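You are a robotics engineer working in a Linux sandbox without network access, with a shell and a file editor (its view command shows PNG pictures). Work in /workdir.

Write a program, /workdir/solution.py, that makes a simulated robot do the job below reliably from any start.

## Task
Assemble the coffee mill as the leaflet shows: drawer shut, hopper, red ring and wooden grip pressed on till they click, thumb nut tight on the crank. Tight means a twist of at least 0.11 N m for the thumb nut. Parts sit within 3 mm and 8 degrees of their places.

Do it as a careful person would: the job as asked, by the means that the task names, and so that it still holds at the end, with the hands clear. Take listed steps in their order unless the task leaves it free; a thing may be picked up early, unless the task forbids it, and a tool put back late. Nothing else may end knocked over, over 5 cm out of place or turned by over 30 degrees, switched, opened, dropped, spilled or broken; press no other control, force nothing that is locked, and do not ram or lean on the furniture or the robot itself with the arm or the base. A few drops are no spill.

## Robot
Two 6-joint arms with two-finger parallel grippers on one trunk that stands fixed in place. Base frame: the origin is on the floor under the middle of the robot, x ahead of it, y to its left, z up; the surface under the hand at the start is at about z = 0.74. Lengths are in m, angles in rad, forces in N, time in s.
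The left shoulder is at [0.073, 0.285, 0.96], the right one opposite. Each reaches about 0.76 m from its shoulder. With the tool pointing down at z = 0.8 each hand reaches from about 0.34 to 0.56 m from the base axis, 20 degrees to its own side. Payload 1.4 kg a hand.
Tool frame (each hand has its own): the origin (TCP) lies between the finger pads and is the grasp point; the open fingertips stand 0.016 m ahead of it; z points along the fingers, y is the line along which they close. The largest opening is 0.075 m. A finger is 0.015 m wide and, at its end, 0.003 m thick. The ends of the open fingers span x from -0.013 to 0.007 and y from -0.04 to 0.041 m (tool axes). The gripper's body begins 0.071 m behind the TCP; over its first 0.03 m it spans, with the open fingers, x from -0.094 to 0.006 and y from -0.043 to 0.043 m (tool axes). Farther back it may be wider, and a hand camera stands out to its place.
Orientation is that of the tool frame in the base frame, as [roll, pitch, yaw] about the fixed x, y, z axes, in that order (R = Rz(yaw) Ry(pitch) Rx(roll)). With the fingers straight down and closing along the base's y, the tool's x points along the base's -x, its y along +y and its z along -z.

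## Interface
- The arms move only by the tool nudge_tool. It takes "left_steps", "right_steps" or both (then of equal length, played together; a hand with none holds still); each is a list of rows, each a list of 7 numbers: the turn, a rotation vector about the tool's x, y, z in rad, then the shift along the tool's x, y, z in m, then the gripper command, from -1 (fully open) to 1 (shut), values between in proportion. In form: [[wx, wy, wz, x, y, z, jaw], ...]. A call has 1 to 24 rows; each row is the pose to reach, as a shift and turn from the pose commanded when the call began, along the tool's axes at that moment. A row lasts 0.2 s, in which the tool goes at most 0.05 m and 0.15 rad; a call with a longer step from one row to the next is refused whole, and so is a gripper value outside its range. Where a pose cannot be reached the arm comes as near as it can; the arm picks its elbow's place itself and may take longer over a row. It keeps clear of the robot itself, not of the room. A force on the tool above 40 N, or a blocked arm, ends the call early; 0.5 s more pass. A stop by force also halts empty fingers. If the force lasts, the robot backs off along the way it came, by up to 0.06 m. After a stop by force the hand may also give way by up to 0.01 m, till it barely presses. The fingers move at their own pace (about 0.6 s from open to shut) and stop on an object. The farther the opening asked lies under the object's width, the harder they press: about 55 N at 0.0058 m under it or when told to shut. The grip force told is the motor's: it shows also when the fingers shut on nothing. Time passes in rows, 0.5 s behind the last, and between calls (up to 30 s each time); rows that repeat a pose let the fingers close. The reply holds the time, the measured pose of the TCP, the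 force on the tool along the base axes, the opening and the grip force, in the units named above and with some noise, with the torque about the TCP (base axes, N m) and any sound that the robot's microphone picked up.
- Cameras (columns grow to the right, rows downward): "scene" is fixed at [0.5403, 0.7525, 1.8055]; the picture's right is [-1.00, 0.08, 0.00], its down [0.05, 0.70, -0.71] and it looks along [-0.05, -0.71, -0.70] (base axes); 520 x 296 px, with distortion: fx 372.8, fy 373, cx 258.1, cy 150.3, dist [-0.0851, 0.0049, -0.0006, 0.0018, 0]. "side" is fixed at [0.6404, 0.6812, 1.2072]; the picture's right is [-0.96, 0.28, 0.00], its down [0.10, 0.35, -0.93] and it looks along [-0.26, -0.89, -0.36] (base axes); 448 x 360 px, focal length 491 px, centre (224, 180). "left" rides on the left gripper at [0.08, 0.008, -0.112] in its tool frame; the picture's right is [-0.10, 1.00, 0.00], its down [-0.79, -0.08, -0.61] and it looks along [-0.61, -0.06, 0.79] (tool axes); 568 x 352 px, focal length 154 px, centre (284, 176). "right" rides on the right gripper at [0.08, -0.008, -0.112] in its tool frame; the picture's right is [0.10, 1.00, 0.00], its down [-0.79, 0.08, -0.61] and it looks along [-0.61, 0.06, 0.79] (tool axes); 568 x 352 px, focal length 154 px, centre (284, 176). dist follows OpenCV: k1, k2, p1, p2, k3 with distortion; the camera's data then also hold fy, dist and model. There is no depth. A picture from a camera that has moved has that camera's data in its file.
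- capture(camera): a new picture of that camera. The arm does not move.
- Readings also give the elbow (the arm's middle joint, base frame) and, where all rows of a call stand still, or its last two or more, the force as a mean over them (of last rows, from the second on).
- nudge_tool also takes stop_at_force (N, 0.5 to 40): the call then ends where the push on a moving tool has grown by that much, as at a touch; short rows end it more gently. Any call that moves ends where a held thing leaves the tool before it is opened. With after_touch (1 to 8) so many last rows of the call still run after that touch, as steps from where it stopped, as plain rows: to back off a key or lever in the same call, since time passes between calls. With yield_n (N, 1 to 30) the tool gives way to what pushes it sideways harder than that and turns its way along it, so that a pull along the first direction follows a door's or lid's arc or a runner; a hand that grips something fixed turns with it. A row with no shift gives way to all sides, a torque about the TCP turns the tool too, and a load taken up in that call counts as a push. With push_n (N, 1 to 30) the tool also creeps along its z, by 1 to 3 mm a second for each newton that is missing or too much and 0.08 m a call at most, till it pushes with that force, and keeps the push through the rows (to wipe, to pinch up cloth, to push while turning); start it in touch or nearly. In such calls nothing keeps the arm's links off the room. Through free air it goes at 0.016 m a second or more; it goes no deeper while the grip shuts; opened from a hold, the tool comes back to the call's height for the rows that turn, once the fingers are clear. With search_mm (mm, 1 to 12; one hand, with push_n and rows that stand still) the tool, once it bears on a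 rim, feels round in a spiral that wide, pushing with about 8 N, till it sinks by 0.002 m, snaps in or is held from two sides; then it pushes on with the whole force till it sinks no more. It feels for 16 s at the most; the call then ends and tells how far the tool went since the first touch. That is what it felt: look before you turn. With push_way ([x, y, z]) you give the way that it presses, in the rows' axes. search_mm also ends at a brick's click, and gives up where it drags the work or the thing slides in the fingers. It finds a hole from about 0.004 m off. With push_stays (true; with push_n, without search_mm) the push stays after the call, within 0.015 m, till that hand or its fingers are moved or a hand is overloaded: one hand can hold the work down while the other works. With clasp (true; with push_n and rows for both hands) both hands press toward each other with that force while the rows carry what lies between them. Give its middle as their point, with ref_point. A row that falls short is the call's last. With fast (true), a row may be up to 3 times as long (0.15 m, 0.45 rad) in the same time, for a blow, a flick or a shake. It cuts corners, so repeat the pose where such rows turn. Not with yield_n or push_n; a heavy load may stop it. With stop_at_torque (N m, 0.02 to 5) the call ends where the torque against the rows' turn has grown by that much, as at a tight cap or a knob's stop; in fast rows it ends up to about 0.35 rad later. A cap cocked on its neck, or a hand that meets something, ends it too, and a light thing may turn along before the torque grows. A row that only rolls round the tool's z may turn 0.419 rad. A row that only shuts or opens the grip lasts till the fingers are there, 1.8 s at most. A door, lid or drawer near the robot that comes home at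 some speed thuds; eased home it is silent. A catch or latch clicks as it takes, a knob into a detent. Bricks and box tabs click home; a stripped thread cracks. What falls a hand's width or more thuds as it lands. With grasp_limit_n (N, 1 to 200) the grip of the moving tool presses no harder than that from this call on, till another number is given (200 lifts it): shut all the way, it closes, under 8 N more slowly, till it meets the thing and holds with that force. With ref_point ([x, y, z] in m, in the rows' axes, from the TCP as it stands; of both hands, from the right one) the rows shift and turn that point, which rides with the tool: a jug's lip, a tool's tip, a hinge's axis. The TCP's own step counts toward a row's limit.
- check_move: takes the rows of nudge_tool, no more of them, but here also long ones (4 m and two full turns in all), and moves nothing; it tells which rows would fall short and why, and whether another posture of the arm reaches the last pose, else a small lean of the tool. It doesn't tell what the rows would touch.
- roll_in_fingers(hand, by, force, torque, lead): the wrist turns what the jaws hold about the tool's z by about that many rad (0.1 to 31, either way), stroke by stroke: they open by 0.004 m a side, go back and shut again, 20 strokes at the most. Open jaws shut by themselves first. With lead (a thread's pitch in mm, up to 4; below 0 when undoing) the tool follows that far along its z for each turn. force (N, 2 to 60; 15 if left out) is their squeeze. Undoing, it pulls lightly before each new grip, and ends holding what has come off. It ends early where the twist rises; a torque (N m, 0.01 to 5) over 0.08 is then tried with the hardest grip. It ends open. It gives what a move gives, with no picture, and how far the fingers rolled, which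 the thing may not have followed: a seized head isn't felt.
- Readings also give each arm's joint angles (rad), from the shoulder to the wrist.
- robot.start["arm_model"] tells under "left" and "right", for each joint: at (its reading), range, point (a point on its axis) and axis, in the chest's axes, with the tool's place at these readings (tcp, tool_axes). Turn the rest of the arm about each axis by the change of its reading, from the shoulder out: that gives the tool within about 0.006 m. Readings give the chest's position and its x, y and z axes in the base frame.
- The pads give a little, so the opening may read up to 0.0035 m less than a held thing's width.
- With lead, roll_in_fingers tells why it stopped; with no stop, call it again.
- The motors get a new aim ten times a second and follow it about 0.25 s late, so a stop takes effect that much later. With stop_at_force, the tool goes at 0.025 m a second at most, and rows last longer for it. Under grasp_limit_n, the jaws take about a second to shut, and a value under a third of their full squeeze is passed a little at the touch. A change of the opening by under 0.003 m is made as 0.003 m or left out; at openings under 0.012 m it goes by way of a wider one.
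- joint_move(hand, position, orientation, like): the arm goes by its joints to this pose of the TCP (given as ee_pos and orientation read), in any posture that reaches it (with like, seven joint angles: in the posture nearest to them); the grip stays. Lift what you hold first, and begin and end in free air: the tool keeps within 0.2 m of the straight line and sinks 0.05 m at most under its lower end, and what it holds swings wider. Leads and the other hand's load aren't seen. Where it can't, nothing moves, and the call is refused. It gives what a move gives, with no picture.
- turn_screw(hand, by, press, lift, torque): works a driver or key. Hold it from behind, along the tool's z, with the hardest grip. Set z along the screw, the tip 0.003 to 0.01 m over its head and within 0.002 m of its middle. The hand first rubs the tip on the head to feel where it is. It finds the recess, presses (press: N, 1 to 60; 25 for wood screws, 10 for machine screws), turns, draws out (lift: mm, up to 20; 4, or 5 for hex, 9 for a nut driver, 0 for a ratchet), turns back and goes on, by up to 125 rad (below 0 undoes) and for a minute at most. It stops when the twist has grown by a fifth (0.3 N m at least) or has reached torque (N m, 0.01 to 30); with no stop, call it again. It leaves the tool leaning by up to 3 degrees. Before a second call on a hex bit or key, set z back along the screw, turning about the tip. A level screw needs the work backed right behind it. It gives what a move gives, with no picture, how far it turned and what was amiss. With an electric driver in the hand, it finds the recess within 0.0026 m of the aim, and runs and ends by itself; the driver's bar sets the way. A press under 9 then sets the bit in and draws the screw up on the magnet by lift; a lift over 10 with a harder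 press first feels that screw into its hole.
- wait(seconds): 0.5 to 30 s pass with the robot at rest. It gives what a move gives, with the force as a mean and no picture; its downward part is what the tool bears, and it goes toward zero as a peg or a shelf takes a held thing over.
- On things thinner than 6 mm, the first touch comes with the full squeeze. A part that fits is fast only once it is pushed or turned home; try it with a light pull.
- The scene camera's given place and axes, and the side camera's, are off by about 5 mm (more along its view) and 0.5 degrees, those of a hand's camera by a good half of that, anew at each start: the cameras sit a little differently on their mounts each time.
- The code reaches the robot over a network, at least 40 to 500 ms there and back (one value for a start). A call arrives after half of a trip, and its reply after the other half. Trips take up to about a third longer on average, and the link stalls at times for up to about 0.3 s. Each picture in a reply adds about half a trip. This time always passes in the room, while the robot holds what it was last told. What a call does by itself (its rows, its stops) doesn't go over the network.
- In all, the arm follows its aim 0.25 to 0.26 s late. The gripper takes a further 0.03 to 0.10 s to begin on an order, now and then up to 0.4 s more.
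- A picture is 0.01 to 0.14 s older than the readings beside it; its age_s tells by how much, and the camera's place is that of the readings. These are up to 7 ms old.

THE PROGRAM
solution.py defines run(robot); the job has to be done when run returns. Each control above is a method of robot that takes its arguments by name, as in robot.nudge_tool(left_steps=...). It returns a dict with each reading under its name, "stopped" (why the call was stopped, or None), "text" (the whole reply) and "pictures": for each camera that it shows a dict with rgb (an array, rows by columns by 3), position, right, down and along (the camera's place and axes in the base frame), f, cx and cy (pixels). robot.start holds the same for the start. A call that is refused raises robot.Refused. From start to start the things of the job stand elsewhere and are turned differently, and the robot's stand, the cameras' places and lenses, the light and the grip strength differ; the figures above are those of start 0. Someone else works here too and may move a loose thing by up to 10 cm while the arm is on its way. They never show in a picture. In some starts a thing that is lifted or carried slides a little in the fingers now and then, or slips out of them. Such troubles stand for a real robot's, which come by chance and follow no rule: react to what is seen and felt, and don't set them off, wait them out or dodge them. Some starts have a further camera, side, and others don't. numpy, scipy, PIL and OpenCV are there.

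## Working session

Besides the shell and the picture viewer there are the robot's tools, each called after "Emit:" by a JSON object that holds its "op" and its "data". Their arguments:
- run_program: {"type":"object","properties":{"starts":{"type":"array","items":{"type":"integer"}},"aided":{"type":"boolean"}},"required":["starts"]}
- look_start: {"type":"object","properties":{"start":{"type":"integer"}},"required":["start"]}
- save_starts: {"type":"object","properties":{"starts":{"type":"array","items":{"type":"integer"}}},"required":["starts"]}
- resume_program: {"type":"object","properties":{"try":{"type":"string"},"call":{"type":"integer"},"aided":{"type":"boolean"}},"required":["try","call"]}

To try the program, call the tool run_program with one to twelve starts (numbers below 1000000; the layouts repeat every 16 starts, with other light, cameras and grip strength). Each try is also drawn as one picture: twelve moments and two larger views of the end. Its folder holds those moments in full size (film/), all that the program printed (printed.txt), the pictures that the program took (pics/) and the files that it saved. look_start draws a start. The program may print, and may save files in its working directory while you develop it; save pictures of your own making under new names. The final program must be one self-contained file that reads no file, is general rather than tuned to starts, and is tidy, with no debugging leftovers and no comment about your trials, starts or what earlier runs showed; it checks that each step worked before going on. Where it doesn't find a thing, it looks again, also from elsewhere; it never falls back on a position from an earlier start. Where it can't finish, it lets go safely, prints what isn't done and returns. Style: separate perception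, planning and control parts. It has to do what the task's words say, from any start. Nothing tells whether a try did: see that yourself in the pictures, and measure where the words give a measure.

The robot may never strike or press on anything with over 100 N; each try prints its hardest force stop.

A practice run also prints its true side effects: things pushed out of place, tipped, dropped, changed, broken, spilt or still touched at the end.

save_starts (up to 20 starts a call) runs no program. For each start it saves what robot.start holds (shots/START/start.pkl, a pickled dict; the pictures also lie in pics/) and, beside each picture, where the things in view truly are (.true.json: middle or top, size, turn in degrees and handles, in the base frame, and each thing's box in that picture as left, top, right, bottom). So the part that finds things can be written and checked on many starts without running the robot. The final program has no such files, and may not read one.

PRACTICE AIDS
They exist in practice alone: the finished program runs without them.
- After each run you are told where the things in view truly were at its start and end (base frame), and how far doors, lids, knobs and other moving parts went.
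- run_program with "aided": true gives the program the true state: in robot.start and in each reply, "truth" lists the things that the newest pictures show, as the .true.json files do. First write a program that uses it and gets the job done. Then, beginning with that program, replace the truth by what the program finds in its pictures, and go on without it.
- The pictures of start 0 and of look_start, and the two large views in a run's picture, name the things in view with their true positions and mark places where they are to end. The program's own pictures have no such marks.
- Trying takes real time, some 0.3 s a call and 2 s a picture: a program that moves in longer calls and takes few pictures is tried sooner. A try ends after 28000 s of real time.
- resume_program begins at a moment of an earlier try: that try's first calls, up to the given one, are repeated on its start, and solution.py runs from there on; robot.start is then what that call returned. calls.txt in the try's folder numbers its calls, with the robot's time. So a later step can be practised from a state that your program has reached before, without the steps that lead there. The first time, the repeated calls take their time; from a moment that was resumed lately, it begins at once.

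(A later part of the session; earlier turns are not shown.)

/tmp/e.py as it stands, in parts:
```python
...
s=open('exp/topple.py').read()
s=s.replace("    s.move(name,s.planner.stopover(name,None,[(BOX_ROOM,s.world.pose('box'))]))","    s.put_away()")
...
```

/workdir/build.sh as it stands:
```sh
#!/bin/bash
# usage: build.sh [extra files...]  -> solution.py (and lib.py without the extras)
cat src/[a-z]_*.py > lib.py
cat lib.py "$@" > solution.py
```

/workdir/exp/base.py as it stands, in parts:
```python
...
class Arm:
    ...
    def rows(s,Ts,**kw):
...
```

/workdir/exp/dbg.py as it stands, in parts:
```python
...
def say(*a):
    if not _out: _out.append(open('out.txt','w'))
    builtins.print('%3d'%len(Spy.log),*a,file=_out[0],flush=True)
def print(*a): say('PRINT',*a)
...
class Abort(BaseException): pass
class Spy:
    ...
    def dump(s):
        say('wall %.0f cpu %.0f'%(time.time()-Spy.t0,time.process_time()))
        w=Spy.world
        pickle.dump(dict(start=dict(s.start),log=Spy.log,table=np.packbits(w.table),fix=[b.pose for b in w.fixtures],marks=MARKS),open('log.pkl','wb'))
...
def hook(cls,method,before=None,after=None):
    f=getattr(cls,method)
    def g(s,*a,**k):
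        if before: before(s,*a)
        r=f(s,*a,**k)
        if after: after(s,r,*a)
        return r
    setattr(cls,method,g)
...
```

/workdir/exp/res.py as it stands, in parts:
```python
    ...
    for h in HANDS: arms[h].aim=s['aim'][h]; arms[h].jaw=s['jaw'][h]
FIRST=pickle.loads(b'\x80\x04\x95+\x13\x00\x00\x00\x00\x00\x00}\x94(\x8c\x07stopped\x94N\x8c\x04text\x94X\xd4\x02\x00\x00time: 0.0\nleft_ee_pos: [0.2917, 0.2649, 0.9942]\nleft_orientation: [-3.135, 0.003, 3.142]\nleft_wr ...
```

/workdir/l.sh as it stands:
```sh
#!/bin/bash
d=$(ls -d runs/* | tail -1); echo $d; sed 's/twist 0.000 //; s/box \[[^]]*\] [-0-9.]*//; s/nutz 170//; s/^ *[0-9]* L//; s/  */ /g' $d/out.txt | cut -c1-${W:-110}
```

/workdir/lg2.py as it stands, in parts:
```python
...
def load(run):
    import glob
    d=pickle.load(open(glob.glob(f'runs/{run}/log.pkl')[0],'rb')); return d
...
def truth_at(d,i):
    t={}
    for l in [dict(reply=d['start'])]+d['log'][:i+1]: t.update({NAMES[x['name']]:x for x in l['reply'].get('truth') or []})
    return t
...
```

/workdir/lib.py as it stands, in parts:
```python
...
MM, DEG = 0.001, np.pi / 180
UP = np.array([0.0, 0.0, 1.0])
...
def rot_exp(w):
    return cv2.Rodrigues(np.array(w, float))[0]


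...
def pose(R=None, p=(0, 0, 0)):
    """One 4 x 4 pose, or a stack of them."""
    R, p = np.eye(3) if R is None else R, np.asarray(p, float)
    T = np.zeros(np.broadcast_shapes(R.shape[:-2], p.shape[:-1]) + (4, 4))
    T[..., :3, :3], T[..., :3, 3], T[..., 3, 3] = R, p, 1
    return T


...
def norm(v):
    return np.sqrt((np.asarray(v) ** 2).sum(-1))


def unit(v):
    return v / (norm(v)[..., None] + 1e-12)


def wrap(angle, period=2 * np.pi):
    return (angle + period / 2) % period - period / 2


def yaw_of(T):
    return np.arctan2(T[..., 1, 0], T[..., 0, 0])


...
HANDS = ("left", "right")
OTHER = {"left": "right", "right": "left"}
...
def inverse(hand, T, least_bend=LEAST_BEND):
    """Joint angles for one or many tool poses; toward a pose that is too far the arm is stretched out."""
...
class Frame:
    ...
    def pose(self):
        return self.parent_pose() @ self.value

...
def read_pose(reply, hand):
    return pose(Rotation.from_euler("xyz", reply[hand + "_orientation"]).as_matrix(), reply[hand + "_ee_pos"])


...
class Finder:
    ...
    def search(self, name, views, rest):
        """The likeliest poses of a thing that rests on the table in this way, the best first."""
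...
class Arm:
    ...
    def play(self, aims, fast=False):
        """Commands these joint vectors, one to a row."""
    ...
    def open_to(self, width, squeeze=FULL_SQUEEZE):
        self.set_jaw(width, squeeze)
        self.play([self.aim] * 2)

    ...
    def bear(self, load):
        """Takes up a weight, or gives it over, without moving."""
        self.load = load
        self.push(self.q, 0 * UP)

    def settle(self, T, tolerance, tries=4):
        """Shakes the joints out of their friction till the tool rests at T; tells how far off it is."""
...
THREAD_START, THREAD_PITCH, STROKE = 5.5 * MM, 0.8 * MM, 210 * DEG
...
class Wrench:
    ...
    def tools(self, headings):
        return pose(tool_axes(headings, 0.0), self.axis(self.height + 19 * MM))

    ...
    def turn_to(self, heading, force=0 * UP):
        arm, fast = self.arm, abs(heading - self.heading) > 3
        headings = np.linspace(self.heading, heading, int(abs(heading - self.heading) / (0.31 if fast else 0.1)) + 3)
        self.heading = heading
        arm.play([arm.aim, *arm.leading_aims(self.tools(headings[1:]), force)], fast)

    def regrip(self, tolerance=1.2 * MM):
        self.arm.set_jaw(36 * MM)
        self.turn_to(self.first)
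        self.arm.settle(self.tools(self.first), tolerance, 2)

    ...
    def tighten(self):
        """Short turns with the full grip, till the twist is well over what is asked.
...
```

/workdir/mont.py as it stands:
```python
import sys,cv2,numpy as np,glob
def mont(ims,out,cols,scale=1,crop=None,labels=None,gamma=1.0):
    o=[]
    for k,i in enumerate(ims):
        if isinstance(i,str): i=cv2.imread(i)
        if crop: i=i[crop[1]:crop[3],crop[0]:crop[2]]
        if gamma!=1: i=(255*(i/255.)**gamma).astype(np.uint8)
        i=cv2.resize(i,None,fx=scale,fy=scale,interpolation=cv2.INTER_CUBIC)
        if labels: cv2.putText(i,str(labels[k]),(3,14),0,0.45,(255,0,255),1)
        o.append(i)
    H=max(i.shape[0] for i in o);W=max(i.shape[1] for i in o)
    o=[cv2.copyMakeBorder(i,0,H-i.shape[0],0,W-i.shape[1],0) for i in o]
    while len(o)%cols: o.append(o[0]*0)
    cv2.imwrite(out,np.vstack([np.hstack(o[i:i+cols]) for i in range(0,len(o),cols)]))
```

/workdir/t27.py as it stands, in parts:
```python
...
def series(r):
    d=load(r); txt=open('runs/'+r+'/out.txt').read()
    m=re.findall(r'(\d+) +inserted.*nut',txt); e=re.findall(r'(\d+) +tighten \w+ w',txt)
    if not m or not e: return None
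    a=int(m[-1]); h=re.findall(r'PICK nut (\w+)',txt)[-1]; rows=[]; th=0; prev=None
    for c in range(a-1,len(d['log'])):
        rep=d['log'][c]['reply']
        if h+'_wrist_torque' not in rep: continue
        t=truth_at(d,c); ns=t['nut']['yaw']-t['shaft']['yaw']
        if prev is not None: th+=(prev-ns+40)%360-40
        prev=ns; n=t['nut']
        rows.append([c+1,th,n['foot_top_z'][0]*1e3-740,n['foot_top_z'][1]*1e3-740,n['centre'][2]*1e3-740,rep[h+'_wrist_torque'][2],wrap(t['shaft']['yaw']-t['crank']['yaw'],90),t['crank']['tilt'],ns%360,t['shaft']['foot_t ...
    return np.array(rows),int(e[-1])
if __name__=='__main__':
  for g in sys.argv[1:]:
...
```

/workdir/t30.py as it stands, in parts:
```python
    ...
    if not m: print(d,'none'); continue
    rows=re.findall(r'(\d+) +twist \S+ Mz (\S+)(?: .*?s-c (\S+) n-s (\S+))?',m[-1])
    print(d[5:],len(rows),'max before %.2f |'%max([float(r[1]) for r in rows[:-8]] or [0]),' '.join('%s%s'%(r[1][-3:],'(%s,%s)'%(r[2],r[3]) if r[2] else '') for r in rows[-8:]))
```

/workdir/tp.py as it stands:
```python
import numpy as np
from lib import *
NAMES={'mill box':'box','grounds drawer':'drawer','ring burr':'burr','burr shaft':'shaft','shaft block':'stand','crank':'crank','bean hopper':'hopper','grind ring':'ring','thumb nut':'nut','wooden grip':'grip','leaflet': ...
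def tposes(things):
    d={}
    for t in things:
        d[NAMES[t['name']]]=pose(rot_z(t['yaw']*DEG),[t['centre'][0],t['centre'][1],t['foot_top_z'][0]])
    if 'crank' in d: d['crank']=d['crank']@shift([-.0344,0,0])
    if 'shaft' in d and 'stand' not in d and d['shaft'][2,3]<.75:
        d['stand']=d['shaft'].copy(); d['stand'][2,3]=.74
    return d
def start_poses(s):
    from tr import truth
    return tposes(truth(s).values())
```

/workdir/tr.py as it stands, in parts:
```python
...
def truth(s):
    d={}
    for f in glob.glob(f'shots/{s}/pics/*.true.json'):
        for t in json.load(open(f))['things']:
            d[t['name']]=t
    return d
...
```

```bash
cd /workdir; for r in 33 16 29; do echo == $r; sed -n '/run_down/,/let_go_of/p' runs/036_start$r/out.txt | tail -20 | sed 's/twist 0.000 //; s/box \[[^]]*\] [-0-9.]*//; s/nutz 170//; s/  */ /g'; done
```

```text
== 33
603 Mz 0.11 c 84 s-c 0 n-s 22 tilt 1 oz 8.7 F 8
604 Mz 0.11 c 84 s-c 0 n-s 17 tilt 1 oz 8.6 F 8
605 Mz 0.07 c 84 s-c 0 n-s 12 tilt 1 oz 8.6 F 8
606 Mz 0.11 c 84 s-c 0 n-s 7 tilt 1 oz 8.6 F 7
613 Mz 0.08 c 84 s-c -1 n-s 3 tilt 1 oz 8.8 F 7
614 Mz 0.10 c 84 s-c -1 n-s -1 tilt 1 oz 8.9 F 6
615 Mz 0.08 c 84 s-c -1 n-s -6 tilt 1 oz 9.0 F 6
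616 Mz 0.10 c 83 s-c 0 n-s -11 tilt 1 oz 8.9 F 6
617 Mz 0.13 c 83 s-c 0 n-s -15 tilt 1 oz 8.8 F 6
618 Mz 0.16 c 83 s-c -1 n-s -19 tilt 1 oz 9.0 F 6
619 Mz 0.23 c 82 s-c 0 n-s -21 tilt 1 oz 9.0 F 6
620 Mz 0.23 c 82 s-c 0 n-s -22 tilt 1 oz 8.9 F 7
621 Mz 0.19 c 82 s-c -1 n-s -21 tilt 1 oz 8.9 F 6
622 Mz 0.24 c 81 s-c 0 n-s -22 tilt 1 oz 8.8 F 5
623 Mz 0.28 c 81 s-c 0 n-s -24 tilt 1 oz 8.8 F 5
624 Mz 0.17 c 81 s-c -1 n-s -23 tilt 1 oz 8.8 F 6
625 Mz 0.35 c 81 s-c -1 n-s -24 tilt 1 oz 8.8 F 6
626 Mz 0.35 c 80 s-c 0 n-s -24 tilt 1 oz 8.9 F 5
629 tighten right w 24.5 c 80 s-c 0 n-s -24 tilt 1 
632 let_go_of_crank right w 50.5 c 80 s-c -1 n-s -23 tilt 1 
== 16
715 Mz 0.10 c 83 s-c -1 n-s 30 tilt 1 oz 8.7 F 7
716 Mz 0.11 c 83 s-c -1 n-s 25 tilt 1 oz 8.6 F 8
717 Mz 0.05 c 82 s-c 0 n-s 20 tilt 1 oz 8.7 F 7
725 Mz 0.11 c 83 s-c -1 n-s 16 tilt 1 oz 8.3 F 7
726 Mz 0.08 c 83 s-c -1 n-s 11 tilt 1 oz 8.3 F 7
727 Mz 0.11 c 82 s-c 0 n-s 7 tilt 1 oz 8.4 F 7
728 Mz 0.08 c 82 s-c 0 n-s 2 tilt 1 oz 8.5 F 6
729 Mz 0.16 c 82 s-c 0 n-s -3 tilt 1 oz 8.5 F 6
730 Mz 0.05 c 82 s-c 0 n-s -8 tilt 1 oz 8.6 F 6
731 Mz 0.12 c 82 s-c 0 n-s -13 tilt 1 oz 8.5 F 8
732 Mz 0.16 c 82 s-c 0 n-s -18 tilt 1 oz 8.7 F 7
733 Mz 0.09 c 82 s-c -1 n-s -22 tilt 1 oz 8.6 F 7
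734 Mz 0.23 c 81 s-c 0 n-s -26 tilt 1 oz 8.6 F 7
735 Mz 0.20 c 81 s-c 0 n-s -29 tilt 1 oz 8.5 F 6
736 Mz 0.23 c 81 s-c -1 n-s -32 tilt 1 oz 8.4 F 6
737 Mz 0.27 c 80 s-c 0 n-s -35 tilt 1 oz 8.4 F 6
738 Mz 0.29 c 80 s-c -1 n-s -35 tilt 1 oz 8.3 F 5
739 Mz 0.27 c 79 s-c 0 n-s -35 tilt 1 oz 8.4 F 5
742 tighten right w 24.0 c 79 s-c 0 n-s -35 tilt 1 
745 let_go_of_crank right w 50.0 c 79 s-c 0 n-s -35 tilt 1 
== 29
537 Mz 0.08 c 81 s-c -2 n-s -159 tilt 1 oz 8.1 F 7
538 Mz 0.11 c 80 s-c -1 n-s -164 tilt 1 oz 8.1 F 7
539 Mz 0.09 c 80 s-c -1 n-s -169 tilt 1 oz 8.2 F 7
540 Mz 0.13 c 80 s-c -1 n-s -174 tilt 1 oz 8.2 F 8
541 Mz 0.06 c 80 s-c -1 n-s -179 tilt 1 oz 8.3 F 8
542 Mz 0.08 c 80 s-c -1 n-s 176 tilt 1 oz 8.1 F 8
543 Mz 0.18 c 80 s-c -1 n-s 171 tilt 1 oz 8.2 F 8
544 Mz 0.13 c 80 s-c -1 n-s 166 tilt 1 oz 8.2 F 6
545 Mz 0.16 c 80 s-c -1 n-s 161 tilt 1 oz 8.3 F 7
546 Mz 0.12 c 80 s-c -1 n-s 156 tilt 1 oz 8.3 F 6
547 Mz 0.17 c 80 s-c -1 n-s 151 tilt 1 oz 8.4 F 6
548 Mz 0.22 c 80 s-c -1 n-s 147 tilt 1 oz 8.4 F 6
549 Mz 0.18 c 80 s-c -1 n-s 143 tilt 1 oz 8.6 F 6
550 Mz 0.23 c 80 s-c -2 n-s 140 tilt 1 oz 8.5 F 6
551 Mz 0.24 c 80 s-c -2 n-s 137 tilt 1 oz 8.6 F 5
552 Mz 0.21 c 79 s-c -1 n-s 134 tilt 1 oz 8.7 F 7
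553 Mz 0.32 c 76 s-c -1 n-s 133 tilt 1 oz 8.5 F 7
554 Mz 0.46 c 75 s-c -2 n-s 133 tilt 1 oz 8.5 F 6
557 tighten right w 24.1 c 74 s-c -1 n-s 133 tilt 1 
560 let_go_of_crank right w 50.2 c 74 s-c -1 n-s 133 tilt 1 
```

```bash
cd /workdir && cat > exp/x7.py <<'E'


def ladders(W,r):
    if getattr(W,'busy',0): return
    W.busy=1; arm,other,world=W.arm,W.other,W.world
    ns=lambda: Spy.truth['nut']['yaw']-Spy.truth['shaft']['yaw']
    sc=lambda: wrap(Spy.truth['shaft']['yaw']-Spy.truth['crank']['yaw'],90)
    stop=ns(); off=lambda: wrap(ns()-stop,360)
    def ladder(tag,way):
        arm.bear(0); arm.open_to(.036); W.turn_to(W.first-STROKE/2); arm.settle(W.tools(W.heading),1.2*MM,2)
        o0=off(); s0=sc(); out=['%d/%d'%(o0,s0)]
        for g in (5,9,13,18,24,32,42,55):
            arm.open_to(0,g); arm.play([arm.aim]*4); done=False
            for k in range(3):
                W.turn_to(W.heading+way*4*DEG)
                done=(off()-o0>=4 if way>0 else off()<=0) or way*sc()>6 and way*(sc()-s0)>1
                if done: break
            R=world.readings; out.append('g%.0f:%d/%d(%.2f)'%(R[arm.hand+'_grip_force'],off(),sc(),abs(R[arm.hand+'_wrist_torque'][2])))
            if done: break
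        say('LADDER',tag,*out)
    ladder('back ',1); ladder('back2',1); ladder('forth',-1); ladder('back3',1)
    W.regrip(); W.tighten(); ladder('back4',1)
    raise Abort('done')
hook(Wrench,'tighten',after=ladders)
E
./build.sh exp/dbg.py exp/x7.py && python -c "import solution"
```

```text
(no output)
```

Emit:
{"op": "run_program", "data": {"starts": [28,18,21,23,24,25], "aided": true}}

```text
start 28: the program ran to its end; ended at 1227 s after 584 calls; force stops 0; side effects: mill crank is still touched; mill nut is still touched; picture: runs/038_start28/film.png
truly, at the start (base frame, m): mill box middle [0.53, -0.34, 0.788], turned -60.0 degrees; grounds drawer middle [0.63, 0.026, 0.762], turned 85.0 degrees; ring burr middle [0.509, 0.126, 0.75], turned -28.0 degrees; burr shaft middle [0.621, 0.165, 0.807], turned -88.0 degrees; crank middle [0.325, -0.099, 0.752], turned 2.0 degrees; bean hopper middle [0.491, -0.039, 0.77], turned 78.0 degrees; grind ring middle [0.459, -0.16, 0.747], turned 145.0 degrees; thumb nut middle [0.616, -0.162, 0.749], turned 66.0 degrees; wooden grip middle [0.713, -0.134, 0.758], turned -159.0 degrees
truly, at the end (base frame, m): mill box middle [0.301, 0.023, 0.788], turned 105.0 degrees; grounds drawer middle [0.321, 0.028, 0.772], turned 105.0 degrees; ring burr middle [0.301, 0.022, 0.834], turned -75.0 degrees; burr shaft middle [0.301, 0.023, 0.86], turned 110.0 degrees; crank middle [0.316, -0.009, 0.911], turned -66.0 degrees; bean hopper middle [0.301, 0.023, 0.855], turned 105.0 degrees; grind ring middle [0.301, 0.022, 0.893], turned 76.0 degrees; thumb nut middle [0.301, 0.022, 0.92], turned 166.0 degrees; wooden grip middle [0.713, -0.134, 0.758], turned -159.0 degrees; shaft block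 middle [0.618, 0.166, 0.751], turned -88.0 degrees

start 18: the program ran to its end; ended at 1349 s after 637 calls; force stops 0; side effects: mill crank is still touched; mill nut is still touched; picture: runs/038_start18/film.png
truly, at the start (base frame, m): mill box middle [0.567, -0.013, 0.788], turned -73.0 degrees; grounds drawer middle [0.462, 0.35, 0.762], turned 167.0 degrees; ring burr middle [0.41, 0.167, 0.75], turned -133.0 degrees; burr shaft middle [0.625, 0.359, 0.807], turned -61.0 degrees; crank middle [0.491, 0.127, 0.752], turned 116.0 degrees; bean hopper middle [0.526, -0.308, 0.77], turned 74.0 degrees; grind ring middle [0.516, 0.232, 0.747], turned -57.0 degrees; thumb nut middle [0.4, 0.024, 0.749], turned 174.0 degrees; wooden grip middle [0.348, 0.086, 0.758], turned -23.0 degrees; shaft block middle [0.625, 0.359, 0.751], turned -61.0 degrees
truly, at the end (base frame, m): mill box middle [0.296, -0.026, 0.788], turned 16.0 degrees; grounds drawer middle [0.301, -0.046, 0.772], turned 16.0 degrees; ring burr middle [0.296, -0.027, 0.834], turned -165.0 degrees; burr shaft middle [0.296, -0.026, 0.86], turned 152.0 degrees; crank middle [0.306, 0.007, 0.911], turned 73.0 degrees; bean hopper middle [0.296, -0.026, 0.855], turned 15.0 degrees; grind ring middle [0.296, -0.026, 0.893], turned 170.0 degrees; thumb nut middle [0.296, -0.025, 0.92], turned -71.0 degrees; wooden grip middle [0.348, 0.086, 0.758], turned -23.0 degrees

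start 21: the program ran to its end; ended at 1334 s after 660 calls; force stops 0; side effects: mill crank is still touched; mill nut is still touched; picture: runs/038_start21/film.png
truly, at the start (base frame, m): mill box middle [0.532, 0.043, 0.788], turned -91.0 degrees; grounds drawer middle [0.517, 0.198, 0.762], turned -86.0 degrees; ring burr middle [0.33, -0.008, 0.75], turned 116.0 degrees; burr shaft middle [0.527, 0.306, 0.807], turned -102.0 degrees; crank middle [0.523, -0.221, 0.752], turned 78.0 degrees; bean hopper middle [0.628, -0.089, 0.77], turned 97.0 degrees; grind ring middle [0.642, 0.105, 0.747], turned 147.0 degrees; thumb nut middle [0.38, -0.208, 0.749], turned -2.0 degrees; wooden grip middle [0.415, -0.097, 0.758], turned 103.0 degrees; shaft block middle [0.527, 0.306, 0.751], turned -102.0 degrees
truly, at the end (base frame, m): mill box middle [0.3, 0.018, 0.788], turned 164.0 degrees; grounds drawer middle [0.305, 0.038, 0.772], turned 164.0 degrees; ring burr middle [0.3, 0.018, 0.834], turned 164.0 degrees; burr shaft middle [0.3, 0.019, 0.86], turned -119.0 degrees; crank middle [0.309, 0.052, 0.911], turned 74.0 degrees; bean hopper middle [0.3, 0.018, 0.855], turned -16.0 degrees; grind ring middle [0.3, 0.019, 0.893], turned 128.0 degrees; thumb nut middle [0.3, 0.019, 0.92], turned -161.0 degrees; wooden grip middle [0.415, -0.097, 0.758], turned 103.0 degrees; shaft block middle [0.523, 0.307, 0.751], turned -102.0 degrees

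start 23: the program ran to its end; ended at 1840 s after 863 calls; force stops 0; side effects: mill crank is still touched; mill nut is still touched; picture: runs/038_start23/film.png
truly, at the start (base frame, m): mill box middle [0.494, -0.117, 0.788], turned 152.0 degrees; grounds drawer middle [0.769, -0.125, 0.762], turned -127.0 degrees; ring burr middle [0.665, -0.245, 0.75], turned 32.0 degrees; burr shaft middle [0.669, -0.043, 0.807], turned -124.0 degrees; crank middle [0.547, -0.311, 0.752], turned -71.0 degrees; bean hopper middle [0.338, -0.38, 0.77], turned 135.0 degrees; grind ring middle [0.45, -0.273, 0.747], turned 33.0 degrees; thumb nut middle [0.464, -0.548, 0.749], turned -58.0 degrees; wooden grip middle [0.56, -0.415, 0.758], turned -158.0 degrees
truly, at the end (base frame, m): mill box middle [0.326, -0.031, 0.788], turned 134.0 degrees; grounds drawer middle [0.341, -0.017, 0.772], turned 134.0 degrees; ring burr middle [0.326, -0.031, 0.834], turned 133.0 degrees; burr shaft middle [0.326, -0.031, 0.86], turned -33.0 degrees; crank middle [0.339, 0.002, 0.911], turned 69.0 degrees; bean hopper middle [0.326, -0.031, 0.855], turned 134.0 degrees; grind ring middle [0.326, -0.03, 0.893], turned 130.0 degrees; thumb nut middle [0.327, -0.03, 0.92], turned -159.0 degrees; wooden grip middle [0.56, -0.415, 0.758], turned -158.0 degrees; shaft block middle [0.664, -0.047, 0.751], turned -125.0 degrees

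start 24: the program ran to its end; ended at 1359 s after 605 calls; force stops 0; side effects: mill crank is still touched; mill nut is still touched; picture: runs/038_start24/film.png
truly, at the start (base frame, m): mill box middle [0.637, 0.136, 0.788], turned 117.0 degrees; grounds drawer middle [0.378, 0.17, 0.762], turned -179.0 degrees; ring burr middle [0.417, 0.397, 0.75], turned -132.0 degrees; burr shaft middle [0.67, 0.292, 0.807], turned -82.0 degrees; crank middle [0.379, -0.004, 0.752], turned 103.0 degrees; bean hopper middle [0.515, -0.042, 0.77], turned -45.0 degrees; grind ring middle [0.509, 0.159, 0.747], turned 137.0 degrees; thumb nut middle [0.609, -0.173, 0.749], turned -37.0 degrees; wooden grip middle [0.391, -0.12, 0.758], turned 161.0 degrees
truly, at the end (base frame, m): mill box middle [0.303, 0.0, 0.788], turned 119.0 degrees; grounds drawer middle [0.321, 0.009, 0.772], turned 119.0 degrees; ring burr middle [0.303, 0.0, 0.834], turned 119.0 degrees; burr shaft middle [0.303, 0.0, 0.86], turned -103.0 degrees; crank middle [0.308, 0.035, 0.911], turned 81.0 degrees; bean hopper middle [0.303, 0.0, 0.855], turned -61.0 degrees; grind ring middle [0.303, 0.001, 0.893], turned 153.0 degrees; thumb nut middle [0.303, 0.001, 0.92], turned 139.0 degrees; wooden grip middle [0.391, -0.12, 0.758], turned 161.0 degrees; shaft block middle [0.665, 0.291, 0.751], turned -82.0 degrees

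start 25: the program ran to its end; ended at 1748 s after 833 calls; force stops 0; side effects: mill crank is still touched; mill nut is still touched; picture: runs/038_start25/film.png
truly, at the start (base frame, m): mill box middle [0.539, 0.009, 0.788], turned 121.0 degrees; grounds drawer middle [0.502, 0.298, 0.762], turned -49.0 degrees; ring burr middle [0.671, 0.034, 0.75], turned 177.0 degrees; burr shaft middle [0.522, 0.175, 0.807], turned -59.0 degrees; crank middle [0.585, -0.373, 0.752], turned -86.0 degrees; bean hopper middle [0.515, -0.228, 0.77], turned -59.0 degrees; grind ring middle [0.348, -0.022, 0.747], turned -157.0 degrees; thumb nut middle [0.537, -0.352, 0.749], turned 48.0 degrees; wooden grip middle [0.334, -0.178, 0.758], turned -51.0 degrees; shaft block middle [0.522, 0.175, 0.751], turned -59.0 degrees
truly, at the end (base frame, m): mill box middle [0.303, 0.071, 0.788], turned 135.0 degrees; grounds drawer middle [0.318, 0.085, 0.772], turned 135.0 degrees; ring burr middle [0.303, 0.071, 0.834], turned 135.0 degrees; burr shaft middle [0.303, 0.071, 0.86], turned -169.0 degrees; crank middle [0.312, 0.037, 0.911], turned -77.0 degrees; bean hopper middle [0.303, 0.071, 0.855], turned -45.0 degrees; grind ring middle [0.303, 0.07, 0.893], turned 86.0 degrees; thumb nut middle [0.303, 0.07, 0.92], turned -174.0 degrees; wooden grip middle [0.334, -0.178, 0.758], turned -51.0 degrees; shaft block middle [0.521, 0.176, 0.751], turned -59.0 degrees
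```

```bash
cd /workdir && python - <<'E'
import glob,re
for d in sorted(glob.glob('runs/038_*')):
    t=open(d+'/out.txt').read(); print('==',d, re.findall(r'PRINT Setback in trying to (.{0,60})',t))
    t=t[t.find('run_down'):]; rows=[]
    for l in t.split('\n'):
        m=re.search(r'twist \S+ Mz (\S+) .*?s-c (\S+) n-s (\S+)',l)
        if m: rows.append('%s(%s,%s)'%(m[1][-3:],m[2],m[3]))
        elif ' tighten ' in l: print('  T',len(rows),*rows[-7:]); rows=[]
        elif 'LADDER' in l: print('  ',l.split('LADDER')[1].replace('(0.','(.'))
        elif '>>' in l: print(l)
E
```

```text
== runs/038_start18 ['shut the drawer: stopped in row 5 (right hand): the held thi', 'shut the drawer: the drawer sticks', 'shut the drawer: the drawer sticks', 'shut the drawer: the drawer sticks']
  T 39 .14(-1,144) .15(-1,139) .10(-1,134) .28(-1,133) .28(-2,133) .34(-2,133) .35(-5,133)
    back  0/-5 g5:1/-5(.06) g9:6/-5(.06)
    back2 6/-5 g6:12/-5(.05)
    forth 12/-5 g6:9/-5(.04) g5:8/-5(.04) g10:1/-5(.16) g16:0/-5(.16)
    back3 0/-5 g5:1/-6(.06) g9:5/-6(.05)
  T 5 .13(-6,134) .34(-5,133) .30(-7,133) .34(-9,133) .34(-12,134)
    back4 0/-11 g7:3/-11(.02) g8:4/-11(.04)
== runs/038_start21 ["stand the box ready: the burr isn't where it was", "fit the hopper: the hopper doesn't go home"]
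  T 81 .10(1,-35) .13(1,-39) .21(1,-44) .23(1,-48) .27(1,-49) .25(-3,-48) .32(-6,-48)
    back  -1/-5 g5:0/-5(.02) g10:4/-5(.07)
    back2 4/-5 g5:5/-5(.02) g10:8/-5(.07)
    forth 8/-5 g6:8/-5(.07) g10:1/-5(.10) g10:-1/-5(.06)
    back3 -1/-5 g4:0/-5(.06) g10:4/-5(.04)
  T 5 .14(-5,-49) .27(-7,-48) .27(-8,-49) .28(-11,-49) .31(-14,-49)
    back4 0/-14 g9:6/-13(.05)
== runs/038_start23 ["stand the box ready: the box isn't where it was", "shut the drawer: the fingers didn't get the drawer", "shut the drawer: the drawer isn't where it was", 'shut the drawer: stopped in row 1 (right hand): the held thi', "fit the burr: the burr doesn't go home", "fit the burr: the burr doesn't go home", "fit the burr: the burr doesn't go home", "fit the burr: the burr doesn't go home", "fit the burr: the burr doesn't go home", "fit the burr: the burr doesn't go home"]
  T 81 .08(-2,-121) .06(-3,-125) .10(-3,-131) .28(-3,-133) .24(-4,-134) .29(-6,-134) .29(-7,-134)
    back  0/-7 g6:3/-6(.04) g10:7/-6(.04)
    back2 7/-6 g6:14/-6(.06)
    forth 14/-6 g8:5/-6(.07) g8:1/-7(.08) g15:0/-7(.05)
    back3 0/-7 g5:1/-7(.05) g10:4/-7(.08)
  T 4 .13(-7,-133) .27(-8,-134) .36(-10,-134) .33(-13,-133)
    back4 1/-13 g4:0/-12(.08) g10:8/-12(.02)
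== runs/038_start24 ['fit the burr: stopped in row 5 (left hand): the held thing l']
  T 41 .13(-1,-119) .14(-1,-124) .17(-2,-124) .22(-2,-125) .26(-2,-124) .23(-3,-124) .32(-2,-125)
    back  -1/-3 g7:6/-3(.04)
    back2 6/-3 g6:13/-3(.05)
    forth 13/-3 g7:2/-3(.06) g8:-1/-3(.13)
    back3 -1/-3 g10:6/-3(.09)
  T 5 .07(-3,-122) .28(-3,-125) .25(-4,-124) .28(-4,-125) .36(-4,-125)
    back4 0/-5 g7:6/-4(.06)
== runs/038_start25 ["fit the burr: the fingers didn't get the burr", 'fit the hopper: stopped in row 6 (left hand): the held thing']
  T 81 .22(0,-3) .22(0,-6) .21(0,-8) .25(0,-9) .26(0,-10) .25(0,-10) .35(-1,-10)
    back  0/-1 g4:0/-1(.04) g12:0/0(.08) g12:1/0(.10) g14:1/0(.05) g21:2/-1(.10) g33:7/0(.15)
    back2 7/0 g6:7/0(.11) g6:7/0(.07) g16:14/0(.08)
    forth 14/0 g7:14/0(.06) g6:14/0(.08) g15:12/-1(.11) g17:10/-1(.16) g21:9/0(.07) g30:8/0(.16) g44:2/-1(.18) g54:-1/0(.36)
    back3 0/-1 g9:0/-1(.08) g11:0/0(.15) g12:1/0(.08) g15:1/-1(.09) g22:1/0(.11) g32:7/0(.15)
  T 5 .07(0,-6) .24(-1,-10) .22(-1,-10) .22(-2,-10) .26(-2,-10)
    back4 0/-2 g6:1/-2(.04) g10:5/-2(.09)
== runs/038_start28 []
  T 81 .07(-2,71) .16(-2,66) .11(-2,61) .12(-2,56) .09(-2,51) .32(-2,50) .40(-2,49)
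    back  1/-3 g7:7/-3(.07)
    back2 7/-3 g10:14/-3(.05)
    forth 14/-3 g6:7/-2(.04) g7:0/-2(.09)
    back3 0/-2 g6:4/-2(.08)
  T 4 .19(-2,49) .26(-3,49) .35(-4,50) .34(-4,49)
    back4 0/-4 g8:7/-4(.09)
```

```bash
cd /workdir && ./build.sh && cat > t31.py <<'E'
import sys,re,glob
from lg2 import *
def commanded(d):
    cmd={h:read_pose(d['start'],h) for h in HANDS}; out=[]
    for l in d['log']:
        for h in HANDS:
            if h+'_steps' in l['args']:
                r=l['args'][h+'_steps'][-1]; cmd[h]=cmd[h]@pose(rot_exp(r[:3]),r[3:6])
        if l['reply'].get('stopped'): cmd={h:read_pose(l['reply'],h) for h in HANDS}
        out.append(dict(cmd))
    return out
def table(r):
    d=load(r); t=open('runs/'+r+'/out.txt').read(); h=re.findall(r'PICK nut (\w+)',t)[-1]; C=commanded(d); res=[]
    for blk in t[t.find('run_down'):].split(' tighten ')[:-1]:
        rows=[]
        for c in map(int,re.findall(r'(\d+) +twist',blk)):
            rep=d['log'][c-1]['reply']; tr=truth_at(d,c-1); T=read_pose(rep,h); O=read_pose(rep,OTHER[h])
            qa=inverse(h,C[c-1][h]); qm=inverse(h,T); hub=T[:3,3]
            out=unit((O[:3,3]-hub)*[1,1,0]); tan=np.cross(out,UP)
            rows.append([c,rep[h+'_wrist_torque'][2],10*(qa-qm)[5],yaw_of(C[c-1][h])/DEG,yaw_of(T)/DEG,wrap(tr['nut']['yaw']-tr['shaft']['yaw'],360),wrap(tr['shaft']['yaw']-tr['crank']['yaw'],90),tr['crank']['yaw'],np.arctan2(out[1],out[0])/DEG,np.dot(rep[OTHER[h]+'_wrist_force'],tan)])
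        res.append(np.array(rows))
    return res
if __name__=='__main__':
    import pickle
    R={f[5:]:table(f[5:]) for g in sys.argv[1:] for f in sorted(glob.glob('runs/'+g))}
    pickle.dump(R,open('v/tw.pkl','wb'))
    for r,bl in R.items():
        A=bl[0][-9:]; stop=np.median(A[-2:,5])
        print(r[1:],'sd Mz %.3f J %.3f |'%tuple(np.diff(bl[0][3:30,1:3],axis=0).std(0)/1.41),' '.join('%2.0f%s'%(a[2]*100,'*' if abs(wrap(a[5]-stop,360))<=1 else ' ') for a in A),'| s-c',*A[-4:,6].astype(int))
E
python t31.py '036_*' '038_*'
```

```text
36_start16 sd Mz 0.027 J 0.018 | 26  27  19  24  24  30  31* 40* 24* | s-c -1 0 -1 0
36_start18 sd Mz 0.023 J 0.024 | -4   3  -1   6   4  16* 20* 26* 28* | s-c -3 -3 -3 -3
36_start19 sd Mz 0.025 J 0.028 | -0   0  -2   3   3  10  12* 16* 15* | s-c -3 -2 -3 -2
36_start20 sd Mz 0.026 J 0.026 | -5  -7  -6  -6  -4  -11* -15* -19* -17* | s-c -2 -2 -3 -2
36_start22 sd Mz 0.022 J 0.029 | -12  -10  -12  -14  -16  -24  -26* -25* -28* | s-c 0 0 -2 -3
36_start28 sd Mz 0.032 J 0.027 |  6   1   1   3   1  -47* -60* -61* -63* | s-c -1 -3 -4 -5
36_start29 sd Mz 0.027 J 0.025 |  5   1   6   3   9  11  12* 22* 33* | s-c -2 -1 -1 -2
36_start33 sd Mz 0.025 J 0.022 | 35  40  33  29  34  34* 23* 33* 35* | s-c 0 -1 -1 0
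38_start18 sd Mz 0.030 J 0.028 | -0   2   3   3   4* 16* 26* 30* 31* | s-c -1 -2 -2 -5
38_start21 sd Mz 0.033 J 0.021 | -5  -7  -6   4   6  12* 27* 18* 19* | s-c 1 1 -3 -6
38_start23 sd Mz 0.028 J 0.023 |  0   2  -1  -2  -8  16* 22* 21* 28* | s-c -3 -4 -6 -7
38_start24 sd Mz 0.021 J 0.020 |  2  -0   1  11* 13* 22* 26* 30* 37* | s-c -2 -2 -3 -2
38_start25 sd Mz 0.027 J 0.022 | -5  -4  -7  -13  -10  -13* -12* -12* -19* | s-c 0 0 0 -1
38_start28 sd Mz 0.034 J 0.034 |  1   6   2  -1   1   4   1  -18* -22* | s-c -2 -2 -2 -2
```

```bash
cd /workdir && cat > t32.py <<'E'
from lg2 import *
import collections,pickle
S=collections.defaultdict(list)
for r in ('038_start25','038_start24','038_start21'):
    d=load(r); L=[l for l in d['log'] if l['call']=='nudge_tool']
    for h in HANDS:
        seg=[]
        for l in L+[None]:
            if l is None or h+'_steps' in l['args'] or (seg and norm(np.array(l['reply'][h+'_ee_pos'])-seg[0]['reply'][h+'_ee_pos'])>.0006):
                if len(seg)>12:
                    M=np.array([[*s['reply'][h+'_wrist_torque'],*s['reply'][h+'_wrist_force']] for s in seg]); M-=np.median(M,0)
                    for s,m in zip(seg,M):
                        rows=np.array(s['args'][OTHER[h]+'_steps']); n=int(np.cumprod(np.abs(rows[::-1]-rows[-1]).max(1)<1e-9).sum())
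                        S[min(n,4)].append(m)
                seg=[]
            else: seg.append(l)
for n in sorted(S): print(n,len(S[n]),np.array(S[n]).std(0).round(3).tolist())
R=pickle.load(open('v/tw.pkl','rb'))
for r,bl in R.items():
    A=bl[0][-10:]; stop=np.median(A[-2:,5])
    print(r[1:],' '.join('%2.0f/%.1f%s'%(a[1]*100,b[8]-a[8],'*' if abs(wrap(a[5]-stop,360))<=1 else ' ') for b,a in zip(A,A[1:])),'| s-c',*A[-4:,6].astype(int))
E
python t32.py
```

```text
1 356 [0.023, 0.022, 0.024, 0.536, 0.522, 0.51]
2 111 [0.023, 0.024, 0.025, 0.545, 0.554, 0.538]
4 31 [0.022, 0.027, 0.025, 0.653, 0.619, 0.649]
36_start16 12/-0.1  16/0.3   9/0.1  23/0.1  20/0.4  23/0.5  27/0.1* 29/0.9* 27/0.2* | s-c -1 0 -1 0
36_start18  7/0.3  15/0.1   9/0.2   8/0.2  10/0.3  22/0.5* 23/0.3* 27/0.9* 28/0.5* | s-c -3 -3 -3 -3
36_start19 14/0.1  12/0.0  16/-0.2  16/0.2  20/-0.0  22/0.2  27/0.1* 33/1.8* 35/0.6* | s-c -3 -2 -3 -2
36_start20  9/0.3   9/-0.2  12/0.4  12/0.2  16/0.1  26/0.4* 23/0.7* 30/0.7* 29/0.7* | s-c -2 -2 -3 -2
36_start22  9/-0.0  13/0.0  18/0.1  14/0.1  19/0.1  23/0.3  30/1.3* 24/0.9* 29/1.6* | s-c 0 0 -2 -3
36_start28 12/0.2  13/0.2  10/0.0  10/0.3   7/-0.2  20/2.1* 30/0.8* 32/1.9* 34/0.8* | s-c -1 -3 -4 -5
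36_start29 12/-0.2  17/-0.1  22/0.1  18/-0.2  23/-0.1  24/0.2  21/0.4* 32/2.1* 46/1.5* | s-c -2 -1 -1 -2
36_start33 16/0.4  23/0.7  23/-0.1  19/0.4  24/0.8  28/0.3* 17/0.4* 35/0.1* 35/0.5* | s-c 0 -1 -1 0
38_start18 14/0.2  13/0.3  14/0.0  15/0.1  10/0.3* 28/2.5* 28/2.0* 34/1.9* 35/0.3* | s-c -1 -2 -2 -5
38_start21 12/-0.4  12/-0.2  10/0.2  13/0.1  21/0.2  23/0.3* 27/1.8* 25/-0.7* 32/0.2* | s-c 1 1 -3 -6
38_start23  5/0.4   7/-0.3   8/0.1   6/0.6  10/0.6  28/0.8* 24/1.6* 29/0.9* 29/0.3* | s-c -3 -4 -6 -7
38_start24  9/-0.0  11/0.1  13/-0.2  14/0.1* 17/-0.0* 22/0.4* 26/-0.2* 23/0.7* 32/1.5* | s-c -2 -2 -3 -2
38_start25 17/0.1  22/0.6  22/0.0  22/0.1  21/0.1  25/0.9* 26/1.8* 25/1.2* 35/1.1* | s-c 0 0 0 -1
38_start28  9/0.1  13/0.2   7/0.5  16/0.1  11/0.1  12/0.2   9/0.1  32/0.9* 40/0.7* | s-c -2 -2 -2 -2
```

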